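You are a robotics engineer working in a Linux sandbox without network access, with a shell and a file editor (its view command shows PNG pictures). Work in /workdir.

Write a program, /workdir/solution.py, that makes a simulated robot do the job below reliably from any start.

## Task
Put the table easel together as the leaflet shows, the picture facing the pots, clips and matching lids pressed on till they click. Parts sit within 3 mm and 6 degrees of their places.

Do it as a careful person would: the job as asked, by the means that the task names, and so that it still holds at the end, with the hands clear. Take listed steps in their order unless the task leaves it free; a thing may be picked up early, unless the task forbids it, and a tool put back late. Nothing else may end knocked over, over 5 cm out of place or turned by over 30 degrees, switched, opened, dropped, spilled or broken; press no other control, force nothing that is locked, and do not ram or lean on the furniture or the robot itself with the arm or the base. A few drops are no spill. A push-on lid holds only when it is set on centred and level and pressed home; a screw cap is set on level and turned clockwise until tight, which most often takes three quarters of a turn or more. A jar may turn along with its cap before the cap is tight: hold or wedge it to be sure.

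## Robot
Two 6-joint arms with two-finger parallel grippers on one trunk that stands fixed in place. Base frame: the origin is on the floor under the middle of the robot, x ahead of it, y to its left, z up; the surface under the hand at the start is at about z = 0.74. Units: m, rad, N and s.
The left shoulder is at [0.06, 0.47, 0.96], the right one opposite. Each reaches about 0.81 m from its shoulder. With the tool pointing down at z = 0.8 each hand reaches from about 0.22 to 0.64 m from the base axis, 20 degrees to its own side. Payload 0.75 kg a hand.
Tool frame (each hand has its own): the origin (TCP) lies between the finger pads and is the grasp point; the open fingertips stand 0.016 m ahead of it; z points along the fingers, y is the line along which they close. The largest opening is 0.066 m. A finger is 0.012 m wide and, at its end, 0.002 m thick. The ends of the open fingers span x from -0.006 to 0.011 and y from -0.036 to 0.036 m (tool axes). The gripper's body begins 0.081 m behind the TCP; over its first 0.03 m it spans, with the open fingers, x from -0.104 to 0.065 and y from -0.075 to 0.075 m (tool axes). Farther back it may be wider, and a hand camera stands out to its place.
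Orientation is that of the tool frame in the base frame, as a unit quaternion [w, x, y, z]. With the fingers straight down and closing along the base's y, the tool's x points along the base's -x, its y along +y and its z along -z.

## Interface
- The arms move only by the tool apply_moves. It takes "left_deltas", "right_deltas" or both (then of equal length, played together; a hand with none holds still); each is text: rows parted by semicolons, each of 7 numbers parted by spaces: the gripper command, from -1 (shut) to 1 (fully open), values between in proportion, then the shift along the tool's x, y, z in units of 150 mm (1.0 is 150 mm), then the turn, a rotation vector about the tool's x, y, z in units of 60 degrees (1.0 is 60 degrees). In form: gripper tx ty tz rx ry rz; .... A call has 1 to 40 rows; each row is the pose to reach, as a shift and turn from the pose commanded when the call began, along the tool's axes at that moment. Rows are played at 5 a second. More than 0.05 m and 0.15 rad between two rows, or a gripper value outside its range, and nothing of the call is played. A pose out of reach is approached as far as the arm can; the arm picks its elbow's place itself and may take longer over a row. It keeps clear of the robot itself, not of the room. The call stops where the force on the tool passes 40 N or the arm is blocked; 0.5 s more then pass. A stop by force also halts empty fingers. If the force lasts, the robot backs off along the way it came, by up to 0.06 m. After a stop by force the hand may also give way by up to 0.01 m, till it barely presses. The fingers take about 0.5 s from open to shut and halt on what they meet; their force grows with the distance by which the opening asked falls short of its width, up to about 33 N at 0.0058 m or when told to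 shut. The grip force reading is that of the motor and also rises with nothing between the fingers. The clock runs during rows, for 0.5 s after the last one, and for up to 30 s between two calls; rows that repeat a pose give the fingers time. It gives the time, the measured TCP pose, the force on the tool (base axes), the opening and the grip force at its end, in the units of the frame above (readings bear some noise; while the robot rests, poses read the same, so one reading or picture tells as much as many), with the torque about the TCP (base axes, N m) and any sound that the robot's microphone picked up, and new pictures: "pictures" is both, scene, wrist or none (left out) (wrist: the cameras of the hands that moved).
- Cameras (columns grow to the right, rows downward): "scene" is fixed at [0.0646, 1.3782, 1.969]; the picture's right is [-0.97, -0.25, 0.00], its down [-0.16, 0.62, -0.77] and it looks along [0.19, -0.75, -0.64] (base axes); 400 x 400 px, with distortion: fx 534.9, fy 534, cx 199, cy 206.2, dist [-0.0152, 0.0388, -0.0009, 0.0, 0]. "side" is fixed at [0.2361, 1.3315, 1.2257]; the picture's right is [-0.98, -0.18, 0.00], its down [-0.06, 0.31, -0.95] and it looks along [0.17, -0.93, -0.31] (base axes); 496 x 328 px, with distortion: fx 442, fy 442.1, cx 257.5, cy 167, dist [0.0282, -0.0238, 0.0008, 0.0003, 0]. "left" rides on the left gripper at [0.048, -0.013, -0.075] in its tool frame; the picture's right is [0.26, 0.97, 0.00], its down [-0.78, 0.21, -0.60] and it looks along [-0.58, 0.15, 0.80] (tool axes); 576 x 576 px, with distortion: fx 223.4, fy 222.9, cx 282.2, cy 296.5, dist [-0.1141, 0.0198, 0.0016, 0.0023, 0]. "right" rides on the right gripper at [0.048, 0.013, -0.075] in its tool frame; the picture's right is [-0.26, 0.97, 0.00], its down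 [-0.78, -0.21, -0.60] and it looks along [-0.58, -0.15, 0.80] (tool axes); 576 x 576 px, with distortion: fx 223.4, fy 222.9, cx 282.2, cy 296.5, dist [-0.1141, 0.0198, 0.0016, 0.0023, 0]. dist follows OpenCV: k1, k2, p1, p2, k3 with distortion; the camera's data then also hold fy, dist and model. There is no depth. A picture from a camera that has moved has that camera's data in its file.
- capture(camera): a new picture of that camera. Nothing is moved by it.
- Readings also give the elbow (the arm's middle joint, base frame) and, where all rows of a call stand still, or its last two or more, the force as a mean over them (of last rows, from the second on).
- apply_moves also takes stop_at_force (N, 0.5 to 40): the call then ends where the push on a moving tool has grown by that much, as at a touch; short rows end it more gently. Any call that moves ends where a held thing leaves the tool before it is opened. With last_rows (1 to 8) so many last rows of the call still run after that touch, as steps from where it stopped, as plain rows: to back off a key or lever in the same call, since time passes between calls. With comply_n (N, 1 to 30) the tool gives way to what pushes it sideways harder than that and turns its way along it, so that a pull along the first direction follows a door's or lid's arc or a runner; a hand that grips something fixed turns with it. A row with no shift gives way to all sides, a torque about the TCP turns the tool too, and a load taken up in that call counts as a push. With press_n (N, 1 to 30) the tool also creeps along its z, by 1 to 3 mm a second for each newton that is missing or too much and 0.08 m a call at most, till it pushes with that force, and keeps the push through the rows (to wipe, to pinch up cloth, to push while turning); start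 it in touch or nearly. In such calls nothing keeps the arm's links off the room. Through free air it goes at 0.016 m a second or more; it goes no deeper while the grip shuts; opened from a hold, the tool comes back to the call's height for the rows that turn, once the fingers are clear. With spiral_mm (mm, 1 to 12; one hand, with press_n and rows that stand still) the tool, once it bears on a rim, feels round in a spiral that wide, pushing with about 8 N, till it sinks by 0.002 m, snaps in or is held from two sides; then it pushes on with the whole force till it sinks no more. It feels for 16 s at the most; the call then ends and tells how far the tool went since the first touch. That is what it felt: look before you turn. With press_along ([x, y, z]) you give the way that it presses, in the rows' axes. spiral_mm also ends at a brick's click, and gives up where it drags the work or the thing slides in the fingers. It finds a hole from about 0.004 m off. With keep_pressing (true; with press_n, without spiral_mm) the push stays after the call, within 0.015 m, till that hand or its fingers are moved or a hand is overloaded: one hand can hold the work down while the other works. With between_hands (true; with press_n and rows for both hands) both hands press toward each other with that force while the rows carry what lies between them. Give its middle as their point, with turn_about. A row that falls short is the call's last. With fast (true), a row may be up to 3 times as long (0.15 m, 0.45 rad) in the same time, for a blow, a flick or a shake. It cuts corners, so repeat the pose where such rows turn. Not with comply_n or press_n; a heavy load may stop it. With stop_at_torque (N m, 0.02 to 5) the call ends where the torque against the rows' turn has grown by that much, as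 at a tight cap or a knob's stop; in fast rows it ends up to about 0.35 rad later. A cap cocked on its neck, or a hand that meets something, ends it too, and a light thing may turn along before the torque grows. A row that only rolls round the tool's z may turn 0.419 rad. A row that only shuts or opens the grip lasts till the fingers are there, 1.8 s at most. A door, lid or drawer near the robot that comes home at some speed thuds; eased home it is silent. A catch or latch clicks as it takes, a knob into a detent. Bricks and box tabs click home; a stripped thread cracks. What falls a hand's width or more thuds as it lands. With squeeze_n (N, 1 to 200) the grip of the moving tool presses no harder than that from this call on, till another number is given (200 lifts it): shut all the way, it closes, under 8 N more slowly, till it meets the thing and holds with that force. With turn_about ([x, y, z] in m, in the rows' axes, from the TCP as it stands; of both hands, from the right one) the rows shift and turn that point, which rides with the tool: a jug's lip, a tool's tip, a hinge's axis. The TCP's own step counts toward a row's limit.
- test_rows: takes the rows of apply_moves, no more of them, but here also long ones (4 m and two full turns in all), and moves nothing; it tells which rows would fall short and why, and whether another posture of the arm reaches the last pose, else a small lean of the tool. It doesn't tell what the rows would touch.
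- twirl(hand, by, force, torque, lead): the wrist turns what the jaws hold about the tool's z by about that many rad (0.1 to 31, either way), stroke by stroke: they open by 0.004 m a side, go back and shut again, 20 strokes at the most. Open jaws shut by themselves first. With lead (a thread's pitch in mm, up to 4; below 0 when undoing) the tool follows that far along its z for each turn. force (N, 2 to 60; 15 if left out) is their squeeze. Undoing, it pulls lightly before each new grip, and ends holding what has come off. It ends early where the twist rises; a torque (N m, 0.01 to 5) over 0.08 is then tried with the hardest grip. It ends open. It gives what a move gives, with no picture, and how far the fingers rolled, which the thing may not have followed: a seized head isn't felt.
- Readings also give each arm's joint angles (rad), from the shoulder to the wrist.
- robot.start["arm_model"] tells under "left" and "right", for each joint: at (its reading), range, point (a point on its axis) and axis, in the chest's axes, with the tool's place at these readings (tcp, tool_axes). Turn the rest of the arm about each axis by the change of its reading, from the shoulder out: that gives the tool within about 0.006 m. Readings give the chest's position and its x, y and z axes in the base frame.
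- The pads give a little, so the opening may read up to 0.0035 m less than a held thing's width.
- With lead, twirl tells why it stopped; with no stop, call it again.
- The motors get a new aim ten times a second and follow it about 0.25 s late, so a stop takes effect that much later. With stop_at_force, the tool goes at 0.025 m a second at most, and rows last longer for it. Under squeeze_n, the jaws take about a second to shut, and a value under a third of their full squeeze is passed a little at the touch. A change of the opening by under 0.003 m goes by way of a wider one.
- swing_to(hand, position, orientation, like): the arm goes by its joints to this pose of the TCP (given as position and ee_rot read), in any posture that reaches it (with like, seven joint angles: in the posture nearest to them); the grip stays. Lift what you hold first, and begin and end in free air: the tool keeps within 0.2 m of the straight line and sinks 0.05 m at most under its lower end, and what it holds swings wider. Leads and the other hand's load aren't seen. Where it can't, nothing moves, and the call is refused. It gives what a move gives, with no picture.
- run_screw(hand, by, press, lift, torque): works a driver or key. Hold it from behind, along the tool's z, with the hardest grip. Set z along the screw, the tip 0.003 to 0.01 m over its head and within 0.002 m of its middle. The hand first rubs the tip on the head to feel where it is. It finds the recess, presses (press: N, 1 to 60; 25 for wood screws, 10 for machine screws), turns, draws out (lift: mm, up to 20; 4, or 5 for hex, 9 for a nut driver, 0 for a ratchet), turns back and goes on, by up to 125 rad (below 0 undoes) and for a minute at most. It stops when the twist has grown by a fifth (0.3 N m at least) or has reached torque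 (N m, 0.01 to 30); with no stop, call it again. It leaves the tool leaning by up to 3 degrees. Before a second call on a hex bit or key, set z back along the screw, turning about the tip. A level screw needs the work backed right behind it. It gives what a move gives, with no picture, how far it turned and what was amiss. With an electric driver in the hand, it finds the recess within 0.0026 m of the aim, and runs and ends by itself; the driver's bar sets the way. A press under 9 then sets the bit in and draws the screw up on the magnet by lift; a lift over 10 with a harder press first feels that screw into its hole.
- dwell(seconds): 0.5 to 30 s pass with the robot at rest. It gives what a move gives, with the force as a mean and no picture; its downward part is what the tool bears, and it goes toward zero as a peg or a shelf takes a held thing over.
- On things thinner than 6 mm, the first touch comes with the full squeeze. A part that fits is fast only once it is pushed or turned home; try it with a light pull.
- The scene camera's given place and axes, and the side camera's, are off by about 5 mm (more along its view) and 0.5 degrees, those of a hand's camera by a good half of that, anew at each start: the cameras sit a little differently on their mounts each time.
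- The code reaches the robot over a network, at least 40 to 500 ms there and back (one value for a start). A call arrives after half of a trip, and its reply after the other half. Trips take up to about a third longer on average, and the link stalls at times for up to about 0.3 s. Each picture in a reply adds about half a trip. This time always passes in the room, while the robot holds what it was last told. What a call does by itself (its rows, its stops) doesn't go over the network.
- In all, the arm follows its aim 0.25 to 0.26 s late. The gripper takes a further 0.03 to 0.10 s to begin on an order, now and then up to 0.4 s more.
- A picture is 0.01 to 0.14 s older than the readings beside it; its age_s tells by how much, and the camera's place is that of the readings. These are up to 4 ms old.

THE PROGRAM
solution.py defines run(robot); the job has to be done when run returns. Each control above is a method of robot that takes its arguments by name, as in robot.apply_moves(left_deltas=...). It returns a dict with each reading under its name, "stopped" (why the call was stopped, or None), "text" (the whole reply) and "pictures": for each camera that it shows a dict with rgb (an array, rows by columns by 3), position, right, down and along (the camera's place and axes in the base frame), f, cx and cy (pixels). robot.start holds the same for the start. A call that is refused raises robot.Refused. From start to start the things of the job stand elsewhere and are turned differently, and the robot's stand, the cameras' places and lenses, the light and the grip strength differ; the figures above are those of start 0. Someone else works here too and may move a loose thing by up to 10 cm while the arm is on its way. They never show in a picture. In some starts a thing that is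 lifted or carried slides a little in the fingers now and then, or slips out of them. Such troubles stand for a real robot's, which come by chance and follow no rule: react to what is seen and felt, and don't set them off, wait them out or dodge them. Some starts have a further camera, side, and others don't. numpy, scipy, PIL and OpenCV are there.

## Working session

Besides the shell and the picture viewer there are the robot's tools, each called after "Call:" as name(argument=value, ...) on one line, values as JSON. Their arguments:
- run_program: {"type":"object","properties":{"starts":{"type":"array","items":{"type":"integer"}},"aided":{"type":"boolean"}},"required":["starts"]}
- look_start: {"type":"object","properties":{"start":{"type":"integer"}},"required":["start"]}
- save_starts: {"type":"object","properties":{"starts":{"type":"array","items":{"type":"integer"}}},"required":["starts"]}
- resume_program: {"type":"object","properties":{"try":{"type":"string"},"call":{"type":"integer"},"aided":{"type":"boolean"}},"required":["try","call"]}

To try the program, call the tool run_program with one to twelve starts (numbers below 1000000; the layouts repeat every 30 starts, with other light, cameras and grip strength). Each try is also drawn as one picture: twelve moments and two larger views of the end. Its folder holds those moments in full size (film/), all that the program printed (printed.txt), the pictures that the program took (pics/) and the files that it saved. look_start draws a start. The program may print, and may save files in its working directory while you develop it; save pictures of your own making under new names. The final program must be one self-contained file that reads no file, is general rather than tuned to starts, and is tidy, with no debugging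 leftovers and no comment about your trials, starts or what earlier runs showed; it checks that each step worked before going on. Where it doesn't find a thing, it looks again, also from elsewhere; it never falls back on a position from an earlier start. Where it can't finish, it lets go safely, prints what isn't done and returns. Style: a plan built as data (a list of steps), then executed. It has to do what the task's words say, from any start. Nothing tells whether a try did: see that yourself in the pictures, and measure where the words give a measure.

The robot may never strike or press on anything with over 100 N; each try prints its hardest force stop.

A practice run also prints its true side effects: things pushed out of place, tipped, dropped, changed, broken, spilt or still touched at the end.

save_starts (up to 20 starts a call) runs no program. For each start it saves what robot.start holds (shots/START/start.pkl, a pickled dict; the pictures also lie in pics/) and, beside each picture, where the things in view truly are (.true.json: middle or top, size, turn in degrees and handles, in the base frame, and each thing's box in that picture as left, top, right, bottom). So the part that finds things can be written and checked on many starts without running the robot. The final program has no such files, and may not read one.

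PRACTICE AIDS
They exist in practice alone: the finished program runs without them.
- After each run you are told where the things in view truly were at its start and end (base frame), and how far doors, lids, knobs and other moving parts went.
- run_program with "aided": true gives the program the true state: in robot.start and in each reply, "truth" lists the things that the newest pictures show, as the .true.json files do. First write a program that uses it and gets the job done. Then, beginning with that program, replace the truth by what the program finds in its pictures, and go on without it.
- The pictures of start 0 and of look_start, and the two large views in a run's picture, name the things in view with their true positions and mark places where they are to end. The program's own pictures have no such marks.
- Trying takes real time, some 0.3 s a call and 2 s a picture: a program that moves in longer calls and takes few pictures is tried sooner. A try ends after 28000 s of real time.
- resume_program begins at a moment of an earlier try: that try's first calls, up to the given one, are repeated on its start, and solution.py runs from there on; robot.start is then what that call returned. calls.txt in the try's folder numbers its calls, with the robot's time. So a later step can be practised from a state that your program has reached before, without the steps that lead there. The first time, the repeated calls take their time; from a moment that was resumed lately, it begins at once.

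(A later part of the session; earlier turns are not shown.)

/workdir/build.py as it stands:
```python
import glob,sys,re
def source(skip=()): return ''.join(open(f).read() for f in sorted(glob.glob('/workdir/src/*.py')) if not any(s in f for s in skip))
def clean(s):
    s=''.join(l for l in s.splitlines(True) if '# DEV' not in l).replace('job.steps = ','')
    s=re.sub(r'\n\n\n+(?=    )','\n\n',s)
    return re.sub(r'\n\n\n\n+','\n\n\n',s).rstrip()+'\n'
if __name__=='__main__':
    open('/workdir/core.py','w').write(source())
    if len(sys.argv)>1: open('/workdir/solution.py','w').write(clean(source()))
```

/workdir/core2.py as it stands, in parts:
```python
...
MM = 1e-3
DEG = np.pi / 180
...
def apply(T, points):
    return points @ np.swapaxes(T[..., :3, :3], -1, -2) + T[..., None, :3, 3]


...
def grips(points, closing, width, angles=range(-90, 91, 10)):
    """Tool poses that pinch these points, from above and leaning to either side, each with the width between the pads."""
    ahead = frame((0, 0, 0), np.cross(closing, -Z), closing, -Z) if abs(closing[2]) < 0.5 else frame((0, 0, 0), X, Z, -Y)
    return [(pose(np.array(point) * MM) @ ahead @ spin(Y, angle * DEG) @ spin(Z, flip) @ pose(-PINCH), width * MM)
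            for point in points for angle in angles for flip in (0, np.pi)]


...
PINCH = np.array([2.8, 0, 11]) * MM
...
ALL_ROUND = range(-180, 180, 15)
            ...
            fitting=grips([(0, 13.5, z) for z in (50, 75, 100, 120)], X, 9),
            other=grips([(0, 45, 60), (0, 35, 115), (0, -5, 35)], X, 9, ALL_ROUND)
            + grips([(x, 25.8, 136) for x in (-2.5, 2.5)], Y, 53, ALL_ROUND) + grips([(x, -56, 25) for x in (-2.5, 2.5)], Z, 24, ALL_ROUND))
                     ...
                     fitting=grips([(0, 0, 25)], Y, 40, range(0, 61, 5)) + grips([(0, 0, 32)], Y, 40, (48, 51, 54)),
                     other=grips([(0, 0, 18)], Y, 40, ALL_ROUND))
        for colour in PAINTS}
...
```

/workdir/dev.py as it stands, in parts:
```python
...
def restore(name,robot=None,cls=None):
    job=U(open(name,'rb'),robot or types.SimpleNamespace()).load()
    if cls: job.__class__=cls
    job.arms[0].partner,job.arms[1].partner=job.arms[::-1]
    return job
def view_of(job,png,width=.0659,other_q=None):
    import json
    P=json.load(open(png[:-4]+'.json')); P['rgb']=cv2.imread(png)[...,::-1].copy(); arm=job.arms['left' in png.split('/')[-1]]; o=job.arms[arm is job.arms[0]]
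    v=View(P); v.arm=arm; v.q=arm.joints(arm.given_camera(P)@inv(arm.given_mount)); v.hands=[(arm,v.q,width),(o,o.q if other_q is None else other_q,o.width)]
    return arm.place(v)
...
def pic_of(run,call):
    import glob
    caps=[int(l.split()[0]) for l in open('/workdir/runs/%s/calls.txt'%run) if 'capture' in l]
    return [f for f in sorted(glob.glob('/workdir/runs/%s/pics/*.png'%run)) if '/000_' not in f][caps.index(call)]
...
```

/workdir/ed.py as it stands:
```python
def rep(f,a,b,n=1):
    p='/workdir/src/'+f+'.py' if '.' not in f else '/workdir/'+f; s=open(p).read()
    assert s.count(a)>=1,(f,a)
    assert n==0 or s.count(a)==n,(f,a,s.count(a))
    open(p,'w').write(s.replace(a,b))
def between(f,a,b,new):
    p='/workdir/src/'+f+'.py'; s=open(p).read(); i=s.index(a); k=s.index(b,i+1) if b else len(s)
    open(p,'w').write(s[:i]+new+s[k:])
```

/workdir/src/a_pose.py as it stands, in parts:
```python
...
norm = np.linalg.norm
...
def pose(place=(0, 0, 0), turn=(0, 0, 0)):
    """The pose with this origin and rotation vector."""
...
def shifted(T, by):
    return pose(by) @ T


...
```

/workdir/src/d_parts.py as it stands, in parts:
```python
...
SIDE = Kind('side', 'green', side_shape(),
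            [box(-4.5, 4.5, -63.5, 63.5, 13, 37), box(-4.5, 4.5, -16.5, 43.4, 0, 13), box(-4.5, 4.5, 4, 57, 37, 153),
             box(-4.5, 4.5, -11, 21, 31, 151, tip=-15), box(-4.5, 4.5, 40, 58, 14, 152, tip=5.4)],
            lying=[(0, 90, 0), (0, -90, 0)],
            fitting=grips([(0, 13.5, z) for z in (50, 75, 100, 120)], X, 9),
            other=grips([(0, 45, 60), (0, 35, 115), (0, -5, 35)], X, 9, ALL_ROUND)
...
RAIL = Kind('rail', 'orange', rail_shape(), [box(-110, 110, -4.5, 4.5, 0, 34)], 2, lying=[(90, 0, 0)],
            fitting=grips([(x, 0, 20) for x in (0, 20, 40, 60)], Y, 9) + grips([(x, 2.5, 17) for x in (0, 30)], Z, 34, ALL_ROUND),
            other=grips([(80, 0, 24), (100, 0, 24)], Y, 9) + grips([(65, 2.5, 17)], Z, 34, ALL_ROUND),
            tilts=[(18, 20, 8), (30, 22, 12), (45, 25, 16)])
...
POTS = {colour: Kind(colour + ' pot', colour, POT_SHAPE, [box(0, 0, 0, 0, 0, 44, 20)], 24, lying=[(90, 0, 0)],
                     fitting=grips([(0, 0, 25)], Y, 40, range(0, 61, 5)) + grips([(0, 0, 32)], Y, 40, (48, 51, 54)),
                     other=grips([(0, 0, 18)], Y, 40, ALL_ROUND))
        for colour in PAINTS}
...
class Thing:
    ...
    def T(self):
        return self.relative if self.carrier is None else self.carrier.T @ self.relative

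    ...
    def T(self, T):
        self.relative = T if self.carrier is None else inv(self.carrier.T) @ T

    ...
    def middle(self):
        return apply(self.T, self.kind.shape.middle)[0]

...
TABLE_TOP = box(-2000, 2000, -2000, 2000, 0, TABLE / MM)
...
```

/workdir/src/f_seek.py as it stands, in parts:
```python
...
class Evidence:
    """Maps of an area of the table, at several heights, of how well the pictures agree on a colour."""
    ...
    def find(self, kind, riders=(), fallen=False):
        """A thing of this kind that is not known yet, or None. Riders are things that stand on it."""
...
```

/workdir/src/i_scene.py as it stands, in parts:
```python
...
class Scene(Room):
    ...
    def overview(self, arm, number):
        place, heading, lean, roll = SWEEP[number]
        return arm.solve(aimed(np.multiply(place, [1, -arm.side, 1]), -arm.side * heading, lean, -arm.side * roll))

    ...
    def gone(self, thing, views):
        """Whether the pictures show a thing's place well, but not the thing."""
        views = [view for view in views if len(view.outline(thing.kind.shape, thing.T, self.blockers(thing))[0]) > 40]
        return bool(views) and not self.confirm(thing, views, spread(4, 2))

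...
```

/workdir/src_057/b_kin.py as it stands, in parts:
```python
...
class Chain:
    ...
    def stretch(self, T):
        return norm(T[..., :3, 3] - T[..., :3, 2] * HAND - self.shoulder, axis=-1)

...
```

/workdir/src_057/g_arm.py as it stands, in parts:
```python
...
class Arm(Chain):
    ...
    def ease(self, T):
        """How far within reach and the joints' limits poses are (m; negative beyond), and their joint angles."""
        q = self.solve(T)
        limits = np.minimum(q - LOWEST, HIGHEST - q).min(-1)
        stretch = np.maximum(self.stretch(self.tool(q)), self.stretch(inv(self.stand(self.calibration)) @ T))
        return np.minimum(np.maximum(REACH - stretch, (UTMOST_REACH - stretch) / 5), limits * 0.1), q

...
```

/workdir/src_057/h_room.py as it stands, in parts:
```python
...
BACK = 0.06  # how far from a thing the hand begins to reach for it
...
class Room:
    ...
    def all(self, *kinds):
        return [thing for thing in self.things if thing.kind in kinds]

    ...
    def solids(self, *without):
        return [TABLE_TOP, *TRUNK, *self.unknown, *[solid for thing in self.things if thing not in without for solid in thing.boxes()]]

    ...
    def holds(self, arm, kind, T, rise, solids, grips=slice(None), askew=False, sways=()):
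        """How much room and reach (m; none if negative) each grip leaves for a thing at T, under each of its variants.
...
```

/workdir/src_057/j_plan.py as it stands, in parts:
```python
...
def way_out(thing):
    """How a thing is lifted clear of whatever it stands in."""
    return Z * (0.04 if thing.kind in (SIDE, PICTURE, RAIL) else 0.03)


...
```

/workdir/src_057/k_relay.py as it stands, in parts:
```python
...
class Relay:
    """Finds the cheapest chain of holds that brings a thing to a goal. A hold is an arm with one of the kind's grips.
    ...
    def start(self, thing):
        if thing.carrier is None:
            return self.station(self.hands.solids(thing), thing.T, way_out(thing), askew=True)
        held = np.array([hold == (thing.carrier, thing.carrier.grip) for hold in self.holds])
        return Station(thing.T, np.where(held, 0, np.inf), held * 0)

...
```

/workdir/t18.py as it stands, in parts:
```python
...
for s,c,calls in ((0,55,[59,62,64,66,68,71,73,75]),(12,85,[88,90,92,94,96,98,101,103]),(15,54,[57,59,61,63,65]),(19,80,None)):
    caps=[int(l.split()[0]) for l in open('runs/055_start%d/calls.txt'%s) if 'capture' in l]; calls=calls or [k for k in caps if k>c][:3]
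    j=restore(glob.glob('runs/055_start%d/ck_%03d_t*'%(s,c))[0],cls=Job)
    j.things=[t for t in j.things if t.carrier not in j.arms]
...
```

View /workdir/v/a.png

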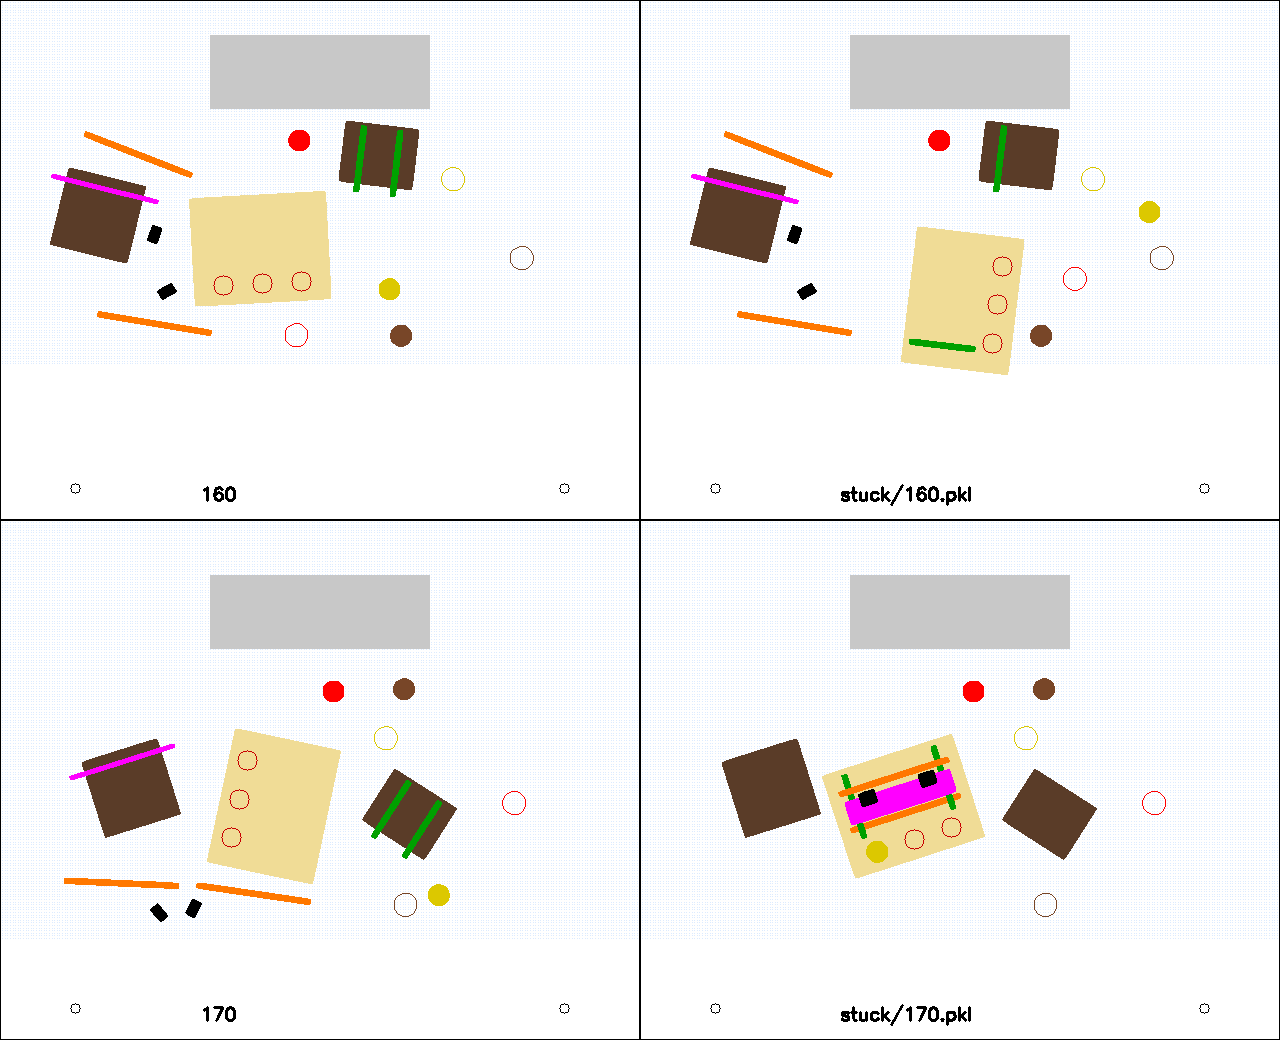

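```bash
cd /workdir && export OMP_NUM_THREADS=1 OPENBLAS_NUM_THREADS=1; cat > t17.py <<'E'
from dev import *
import collections
D=collections.defaultdict(list)
d=lambda j,t:min(norm((t.middle-a.shoulder)[:2]) for a in j.arms)
for n in range(30):
    j=restore(f'scenes/{n}.pkl',cls=Job)
    for t in j.things: D[t.kind.name.split()[-1]].append(round(d(j,t),3))
for k in D: print(k,np.sort(D[k])[-6:],np.sort(D[k])[:2])
for n,k in ((157,RAIL),(160,SIDE),(170,POTS['red'])):
    j=restore(f'stuck/{n}.pkl',cls=Job); print(n,[round(d(j,t),3) for t in j.all(k) if t.carrier is None])
    for t in j.all(k):
        if t.carrier is None:
            for a in j.arms: print('   ',a.name,j.holds(a,k,t.T,way_out(t),j.solids(t),askew=True).max().round(4),j.holds(a,k,t.T,way_out(t),[TABLE_TOP],askew=True).max().round(4))
E
python3 t17.py
```

```text
clip [0.572 0.596 0.599 0.609 0.619 0.622] [0.208 0.255]
pot [0.683 0.687 0.688 0.691 0.694 0.739] [0.207 0.212]
lid [0.561 0.565 0.591 0.594 0.656 0.662] [0.187 0.222]
base [0.658 0.664 0.674 0.677 0.69  0.692] [0.504 0.518]
side [0.607 0.614 0.645 0.654 0.692 0.718] [0.351 0.39 ]
rail [0.593 0.607 0.629 0.636 0.675 0.69 ] [0.203 0.288]
picture [0.581 0.588 0.615 0.636 0.637 0.66 ] [0.437 0.446]
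block [0.584 0.594 0.619 0.634 0.638 0.715] [0.385 0.402]
rest [0.537 0.538 0.563 0.589 0.591 0.626] [0.395 0.395]
leaflet [0.881 0.888 0.896 0.906 0.915 0.929] [0.688 0.784]
157 [np.float64(0.685)]
    right -0.0233 -0.0233
    left -0.0 0.0104
160 [np.float64(0.746)]
    right -0.0045 -0.0045
    left -0.0094 -0.0094
170 [np.float64(0.755)]
    right -0.0019 -0.0019
    left -0.0087 -0.0087
```

```bash
cd /workdir && export OMP_NUM_THREADS=1 OPENBLAS_NUM_THREADS=1; cat > t19.py <<'E'
import sys,core2; sys.modules['core']=core2
from dev import *
import time,glob
s,c=19,80
caps=[int(l.split()[0]) for l in open('runs/055_start%d/calls.txt'%s) if 'capture' in l]; calls=[k for k in caps if k>c][:3]
j=restore(glob.glob('runs/055_start%d/ck_%03d_t*'%(s,c))[0],cls=Job)
j.things=[t for t in j.things if t.carrier not in j.arms and not(t.kind is SIDE and t.middle[2]>.88)]
for a in j.arms: a.trim=np.eye(4); a.load=None; a.q=j.overview(a,-1)
V=[view_of(j,pic_of('055_start%d'%s,k)) for k in calls]
print([(t.kind.name,t.middle.round(2)) for t in j.all(SIDE,POTS['red'])],[t.kind.name for t in j.things if j.gone(t,V)])
j.things=[t for t in j.things if not j.gone(t,V)]
E=Evidence(V,j.things,j.table); th=E.find(SIDE,fallen=True); print(th and (th.T[:3,3].round(3),th.T[2,:3].round(2),np.round(th.quality,2)))
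j.things.append(th); R=Relay(j,SIDE); st=R.start(th); print('  holds',(st.costs<np.inf).sum(),st.costs.min())
for a in j.arms: print('   ',a.name,j.holds(a,SIDE,th.T,way_out(th),j.solids(th)).max().round(4),j.holds(a,SIDE,th.T,way_out(th),[TABLE_TOP]).max().round(4))
E
python3 t19.py; grep -h '#####' pl/*.txt | wc -l
```

```text
[('side', array([ 0.56, -0.38,  0.83])), ('red pot', array([ 0.65, -0.13,  0.76]))] ['red pot']
(array([ 0.575, -0.213,  0.745]), array([ 1.,  0., -0.]), array([1.07]))
  holds 4 1.4204835154797364
    right 0.0014 0.0014
    left -0.0097 -0.0097
83
```

```bash
cd /workdir && export OMP_NUM_THREADS=1 OPENBLAS_NUM_THREADS=1; cat > e.py <<'E'
from ed import *
rep('d_parts',"other=grips([(0, 0, 18)], Y, 40, ALL_ROUND))","other=grips([(0, 0, 18)], Y, 40, ALL_ROUND) + grips([(0, 0, 32)], Y, 40, range(57, 70, 3)))")
rep('d_parts',"(0, 35, 115), (0, -5, 35)], X, 9, ALL_ROUND)","(0, 35, 115), (0, -5, 35), (0, -2, 95)], X, 9, ALL_ROUND)")
E
python3 e.py; python3 build.py; rm core2.py; cat > t17.py <<'E'
from dev import *
for n,k in ((157,RAIL),(160,SIDE),(170,POTS['red'])):
    j=restore(f'stuck/{n}.pkl',cls=Job)
    for t in j.all(k):
        if t.carrier is None:
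            for a in j.arms:
                m=j.holds(a,k,t.T,way_out(t),j.solids(t),askew=True); v,g=np.unravel_index(m.argmax(),m.shape)
                print(n,'   ',a.name,m.max().round(4),v,(apply(k.grips[g],PINCH[None])[0]/MM).round(),np.arccos(-k.grips[g][2,2])/DEG,j.holds(a,k,t.T,way_out(t),[TABLE_TOP],askew=True).max().round(4))
E
python3 t17.py; grep -h '#####' pl/*.txt | wc -l
```

```text
157     right -0.0233 5 [100.   0.  24.] 80.0 -0.0233
157     left -0.0 6 [40.  0. 20.] 50.00000000000001 0.0104
160     right -0.0028 0 [  2. -56.  25.] 90.0 -0.0028
160     left -0.0094 0 [  0.  14. 120.] 70.0 -0.0094
170     right -0.0019 15 [ 0.  0. 32.] 53.99999999999999 -0.0019
170     left -0.0087 10 [ 0.  0. 25.] 29.99999999999999 -0.0087
83
```

```bash
cd /workdir && export OMP_NUM_THREADS=1 OPENBLAS_NUM_THREADS=1; ps aux | grep paper | grep -v grep | cut -c1-150; cat > t17.py <<'E'
from dev import *
j=restore(f'stuck/170.pkl',cls=Job); k=POTS['red']; t=j.all(k)[0]; a=j.arms[0]
tools=(t.T@k.variants)[:,None]@k.grips
E,q=a.ease(np.array([tools,tools@pose(-Z*BACK/2),tools@pose(-Z*BACK),shifted(tools,way_out(t))]))
for g in range(len(k.grips)):
    v=E.min(0)[:,g].argmax()
    if E[:,v,g].min()>-.012: print(g,(apply(k.grips[g],PINCH[None])[0]/MM).round(),round(np.arccos(-k.grips[g][2,2])/DEG),E[:,v,g].round(4),q[0,v,g].round(2),q[2,v,g].round(2),a.stretch(tools[v,g]).round(3))
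E
python3 t17.py
```

```text
agent    13122  0.0  0.0   3660  2416 ?        S    12:37   0:00 xargs -P2 -I{} sh -c python3 paper.py {} > pl/{}.txt 2>&1
agent    13400  0.0  0.1   5260  4128 ?        S    12:43   0:00 sh -c python3 paper.py 183 > pl/183.txt 2>&1
agent    13402  0.0  0.0   5260  4072 ?        S    12:43   0:00 sh -c python3 paper.py 184 > pl/184.txt 2>&1
20 [ 0.  0. 25.] 50 [-0.0082  0.01    0.0038 -0.0012] [ 0.66  1.3   0.55 -0.3   0.44 -2.76] [ 0.68  0.98  1.07 -0.56  0.26 -2.48] 0.596
21 [ 0.  0. 25.] 50 [-0.0106  0.0095  0.0056 -0.0034] [ 0.66  1.33  0.49 -0.28  0.48  0.35] [ 0.68  0.99  1.05 -0.52  0.28  0.62] 0.599
22 [ 0.  0. 25.] 55 [-0.004  -0.0029 -0.0059  0.0028] [0.59 1.26 0.69 0.54 0.27 2.52] [0.57 0.97 1.17 1.26 0.16 1.78] 0.587
23 [ 0.  0. 25.] 55 [-0.0049 -0.0016 -0.0053  0.0021] [ 0.59  1.27  0.66  0.5   0.3  -0.58] [ 0.57  0.97  1.15  1.15  0.17 -1.25] 0.59
24 [ 0.  0. 25.] 60 [-0.0051 -0.0058 -0.0019 -0.0036] [0.59 1.24 0.78 1.11 0.17 1.95] [0.57 0.98 1.24 2.16 0.2  0.87] 0.58
25 [ 0.  0. 25.] 60 [-0.0042 -0.0062 -0.0029 -0.0024] [ 0.59  1.25  0.76  1.    0.18 -1.09] [ 0.57  0.97  1.22  2.09  0.19 -2.2 ] 0.582
26 [ 0.  0. 32.] 48 [-0.0097  0.0085  0.011  -0.0028] [ 0.66  1.32  0.48 -0.24  0.53 -2.82] [ 0.68  0.98  1.03 -0.42  0.33 -2.63] 0.6
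28 [ 0.  0. 32.] 51 [-0.0053  0.0078  0.0021  0.0013] [ 0.66  1.27  0.6  -0.33  0.41 -2.73] [ 0.68  0.96  1.1  -0.62  0.24 -2.42] 0.594
29 [ 0.  0. 32.] 51 [-0.0072  0.0099  0.0037 -0.0004] [ 0.66  1.29  0.54 -0.3   0.44  0.38] [ 0.68  0.97  1.07 -0.57  0.26  0.67] 0.597
30 [ 0.  0. 32.] 54 [-0.0028 -0.0001 -0.0042  0.0025] [0.59 1.25 0.68 0.47 0.31 2.59] [0.57 0.96 1.15 1.02 0.18 2.02] 0.588
31 [ 0.  0. 32.] 54 [-0.0039  0.0012 -0.0035  0.0019] [ 0.67  1.26  0.64 -0.42  0.33  0.5 ] [ 0.68  0.96  1.13 -0.92  0.18  1.02] 0.591
48 [ 0.  0. 18.] 60 [-0.0046 -0.006  -0.0024 -0.0029] [ 0.59  1.27  0.74  1.03  0.18 -1.11] [ 0.57  0.99  1.22  2.14  0.2  -2.25] 0.583
49 [ 0.  0. 18.] 60 [-0.0053 -0.0056 -0.0013 -0.004 ] [0.59 1.26 0.77 1.14 0.17 1.92] [0.57 0.99 1.23 2.21 0.21 0.83] 0.581
64 [ 0.  0. 18.] 60 [-0.0053 -0.0056 -0.0013 -0.004 ] [0.59 1.26 0.77 1.14 0.17 1.92] [0.57 0.99 1.23 2.21 0.21 0.83] 0.581
65 [ 0.  0. 18.] 60 [-0.0046 -0.006  -0.0024 -0.0029] [ 0.59  1.27  0.74  1.03  0.18 -1.11] [ 0.57  0.99  1.22  2.14  0.2  -2.25] 0.583
80 [ 0.  0. 32.] 57 [-0.0014 -0.0054 -0.0061  0.0034] [0.59 1.23 0.74 0.69 0.23 2.37] [0.57 0.96 1.2  1.61 0.16 1.43] 0.583
81 [ 0.  0. 32.] 57 [-0.002  -0.0046 -0.0062  0.003 ] [ 0.59  1.24  0.71  0.63  0.25 -0.71] [ 0.57  0.96  1.19  1.49  0.16 -1.59] 0.586
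82 [ 0.  0. 32.] 60 [-0.0048 -0.006  -0.0025 -0.0031] [0.59 1.23 0.79 1.08 0.17 1.98] [0.57 0.96 1.24 2.12 0.2  0.92] 0.579
83 [ 0.  0. 32.] 60 [-0.0038 -0.0062 -0.0034 -0.0019] [ 0.59  1.23  0.77  0.98  0.18 -1.06] [ 0.57  0.96  1.23  2.04  0.19 -2.15] 0.581
84 [ 0.  0. 32.] 63 [-0.0103  0.0058  0.0176 -0.0024] [ 0.75  1.32  0.63 -1.27  0.48 -1.66] [ 0.8   1.04  1.12 -1.66  0.5  -1.19] 0.592
85 [ 0.  0. 32.] 63 [-0.0063 -0.0028 -0.0074 -0.0059] [ 0.59  1.23  0.81  1.51  0.16 -1.59] [ 0.57  0.97  1.26  2.37  0.25 -2.48] 0.577
86 [ 0.  0. 32.] 66 [-0.0104  0.0049  0.0163 -0.0023] [ 0.76  1.32  0.66 -1.45  0.47 -1.48] [ 0.81  1.06  1.14 -1.81  0.53 -1.04] 0.59
87 [ 0.  0. 32.] 66 [-0.0103  0.0053  0.0169 -0.0023] [ 0.75  1.32  0.64 -1.42  0.47  1.63] [ 0.81  1.05  1.13 -1.79  0.53  2.08] 0.591
88 [ 0.  0. 32.] 69 [-0.0112  0.0036  0.0146 -0.0028] [ 0.76  1.33  0.68 -1.62  0.49 -1.31] [ 0.81  1.07  1.16 -1.94  0.58 -0.91] 0.588
89 [ 0.  0. 32.] 69 [-0.0107  0.0042  0.0153 -0.0025] [ 0.76  1.33  0.67 -1.59  0.48  1.8 ] [ 0.81  1.07  1.15 -1.93  0.57  2.21] 0.589
```

```bash
cd /workdir; pgrep -af 'paper.py|xargs' | head; ls pl | wc -l; grep -h '#####' pl/*.txt | grep -v '\[\]'; cmp solution.py sol_057.py && echo same; wc -l solution.py src/*.py
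```

```text
13122 xargs -P2 -I{} sh -c python3 paper.py {} > pl/{}.txt 2>&1
13400 sh -c python3 paper.py 183 > pl/183.txt 2>&1
13464 sh -c python3 paper.py 185 > pl/185.txt 2>&1
86
##### 157 not done ['lower rail', 'picture', 'left clip', 'right clip', 'yellow pot', 'red pot', 'brown pot', 'yellow lid', 'red lid', 'brown lid'] 53s
##### 160 not done ['right side', 'top rail', 'lower rail', 'picture', 'left clip', 'right clip', 'yellow pot', 'red pot', 'brown pot', 'yellow lid', 'red lid', 'brown lid'] 106s
##### 170 not done ['red pot', 'brown pot', 'yellow lid', 'red lid', 'brown lid'] 42s
same
  2352 solution.py
   108 src/a_pose.py
    69 src/b_kin.py
   109 src/c_shape.py
   204 src/d_parts.py
   122 src/e_view.py
   122 src/f_match.py
   205 src/f_seek.py
   179 src/g_arm.py
   206 src/h_room.py
   180 src/i_scene.py
   212 src/j_plan.py
   166 src/k_hand.py
   122 src/k_insert.py
   122 src/k_relay.py
   292 src/l_job.py
  4770 total
```

```bash
cd /workdir; diff -r src_057 src | head -200
```

```text
diff -r src_057/a_pose.py src/a_pose.py
13c13
< from scipy.ndimage import gaussian_filter1d
---
> from scipy.ndimage import gaussian_filter1d, map_coordinates
diff -r src_057/d_parts.py src/d_parts.py
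107,108c107,108
<             other=grips([(0, 45, 60), (0, 35, 115), (0, -5, 35)], X, 9, ALL_ROUND)
<             + grips([(0, 25, 130)], Y, 53, ALL_ROUND) + grips([(0, -30, 25)], Z, 24, ALL_ROUND))
---
>             other=grips([(0, 45, 60), (0, 35, 115), (0, -5, 35), (0, -2, 95)], X, 9, ALL_ROUND)
>             + grips([(x, 25.8, 136) for x in (-2.5, 2.5)], Y, 53, ALL_ROUND) + grips([(x, -56, 25) for x in (-2.5, 2.5)], Z, 24, ALL_ROUND))
125c125
<                      other=grips([(0, 0, 18)], Y, 40, ALL_ROUND))
---
>                      other=grips([(0, 0, 18)], Y, 40, ALL_ROUND) + grips([(0, 0, 32)], Y, 40, range(57, 70, 3)))
diff -r src_057/f_seek.py src/f_seek.py
130c130,163
<     def find(self, kind, riders=(), tries=9):
---
>     def tumbles(self, kind, count=1200):
>         """Like `guesses`, for a thing that may lean on others in any way: poses drawn by chance are varied, and the best are kept."""
>         shape, origin, cell = kind.shape, GRID[0, 0] + Z * 0.004, np.array([CELL, CELL, 2 * CELL])
>         volume = np.dstack([self.of(kind.colour, level) for level in np.arange(0.004, 0.04 + 1.3 * shape.radius, cell[2])])
>         edges = np.argsort(np.where(shape.convex, shape.ranks / shape.lengths, np.inf))[:90]
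>         probes = shape.points[edges] - shape.middle + np.multiply.outer([-0.003, 0.008], (shape.normals + shape.others)[edges])
> 
>         def score(poses):
>             points = apply(poses[:, None], probes)
>             filled = map_coordinates(volume, np.moveaxis((points - origin) / cell, -1, 0), order=1, mode='nearest').mean(2)
>             return filled @ [1, -0.7] - 20 * (TABLE - points[:, 0, :, 2].min(1)).clip(0)
> 
>         odds = volume.ravel().astype(float) ** 6 + 1e-12
>         cells = np.transpose(np.unravel_index(RANDOM.choice(len(odds), count, p=odds / odds.sum()), volume.shape))
>         poses, scores = pose(origin + cells * cell, Rotation.random(count, RANDOM).as_rotvec()), np.full(count, -np.inf)
>         for size in np.geomspace(1, 0.08, 60):
>             varied = nudge(poses, RANDOM.normal(size=(len(poses), 6)) * spread(0.2 * shape.radius / MM, 20) * size)
>             both = np.array([scores, score(varied)])
>             keep = np.argsort(-both.max(0))[:int(0.95 * len(poses))]
>             poses, scores = np.array([poses, varied])[both.argmax(0)[keep], keep], both.max(0)[keep]
>         found = []
>         for value, T in zip(scores, poses @ pose(-shape.middle)):
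>             if all(np.dot(apart(T, other), [100, 3]) > 1.5 for _, other in found):
>                 found.append((value, T))
>         return found
> 
>     def candidates(self, kind, fallen):
>         """Groups of poses that are worth fitting: how likely each group is, and its poses with how unsure they are."""
>         for score, T in self.guesses(kind)[:9]:
>             yield score, [self.seated(kind, way) for way in ways_round(kind, T)]
>         for score, T in self.tumbles(kind)[:9] if fallen else ():
>             yield score - 1, [(T, spread(6, min(0.5 / kind.shape.radius, 12)))]
> 
>     def find(self, kind, riders=(), fallen=False):
133,135c166,167
<         for score, guess in self.guesses(kind)[:tries]:
<             for T in ways_round(kind, guess):
<                 T, sd = self.seated(kind, T)
---
>         for score, poses in self.candidates(kind, fallen):
>             for T, sd in poses:
diff -r src_057/i_scene.py src/i_scene.py
39,40c39,42
<     def peer(self, place, size=0.04, toward=Z * 1.5):
<         """Brings a free hand to where it has a good view of a place, from a side chosen partly by chance. Returns its arm, if it did."""
---
>     def peer(self, place, size=0.04, toward=Z * 1.5, earlier=()):
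>         """Brings a free hand to where it has a good view of a place, and returns its arm if it did.
> 
>         The side from which it looks is chosen partly by chance, and unlike that of some earlier views."""
41a44
>         liking = lambda sight: sight @ side - sum(np.exp(12 * (sight @ unit(view.T[:3, 3] - place) - 1)) for view in earlier)
46c49
<         if self.visit(arm, self.viewpoints(arm, points, size + np.array([0.17, 0.24, 0.33]), liking=lambda sight: sight @ side)):
---
>         if self.visit(arm, self.viewpoints(arm, points, size + np.array([0.17, 0.24, 0.33]), liking=liking)):
50,51c53,57
<         arms = (self.peer(place, size) for place in places)
<         return [self.look(arm) for arm in arms if arm]
---
>         views = []
>         for place in places:
>             arm = self.peer(place, size, earlier=views)
>             views += [self.look(arm)] if arm else []
>         return views
130c136
<                         found = evidence.find(kind)
---
>                         found = evidence.find(kind, fallen=bool(lost) and kind not in FIXTURES)
```

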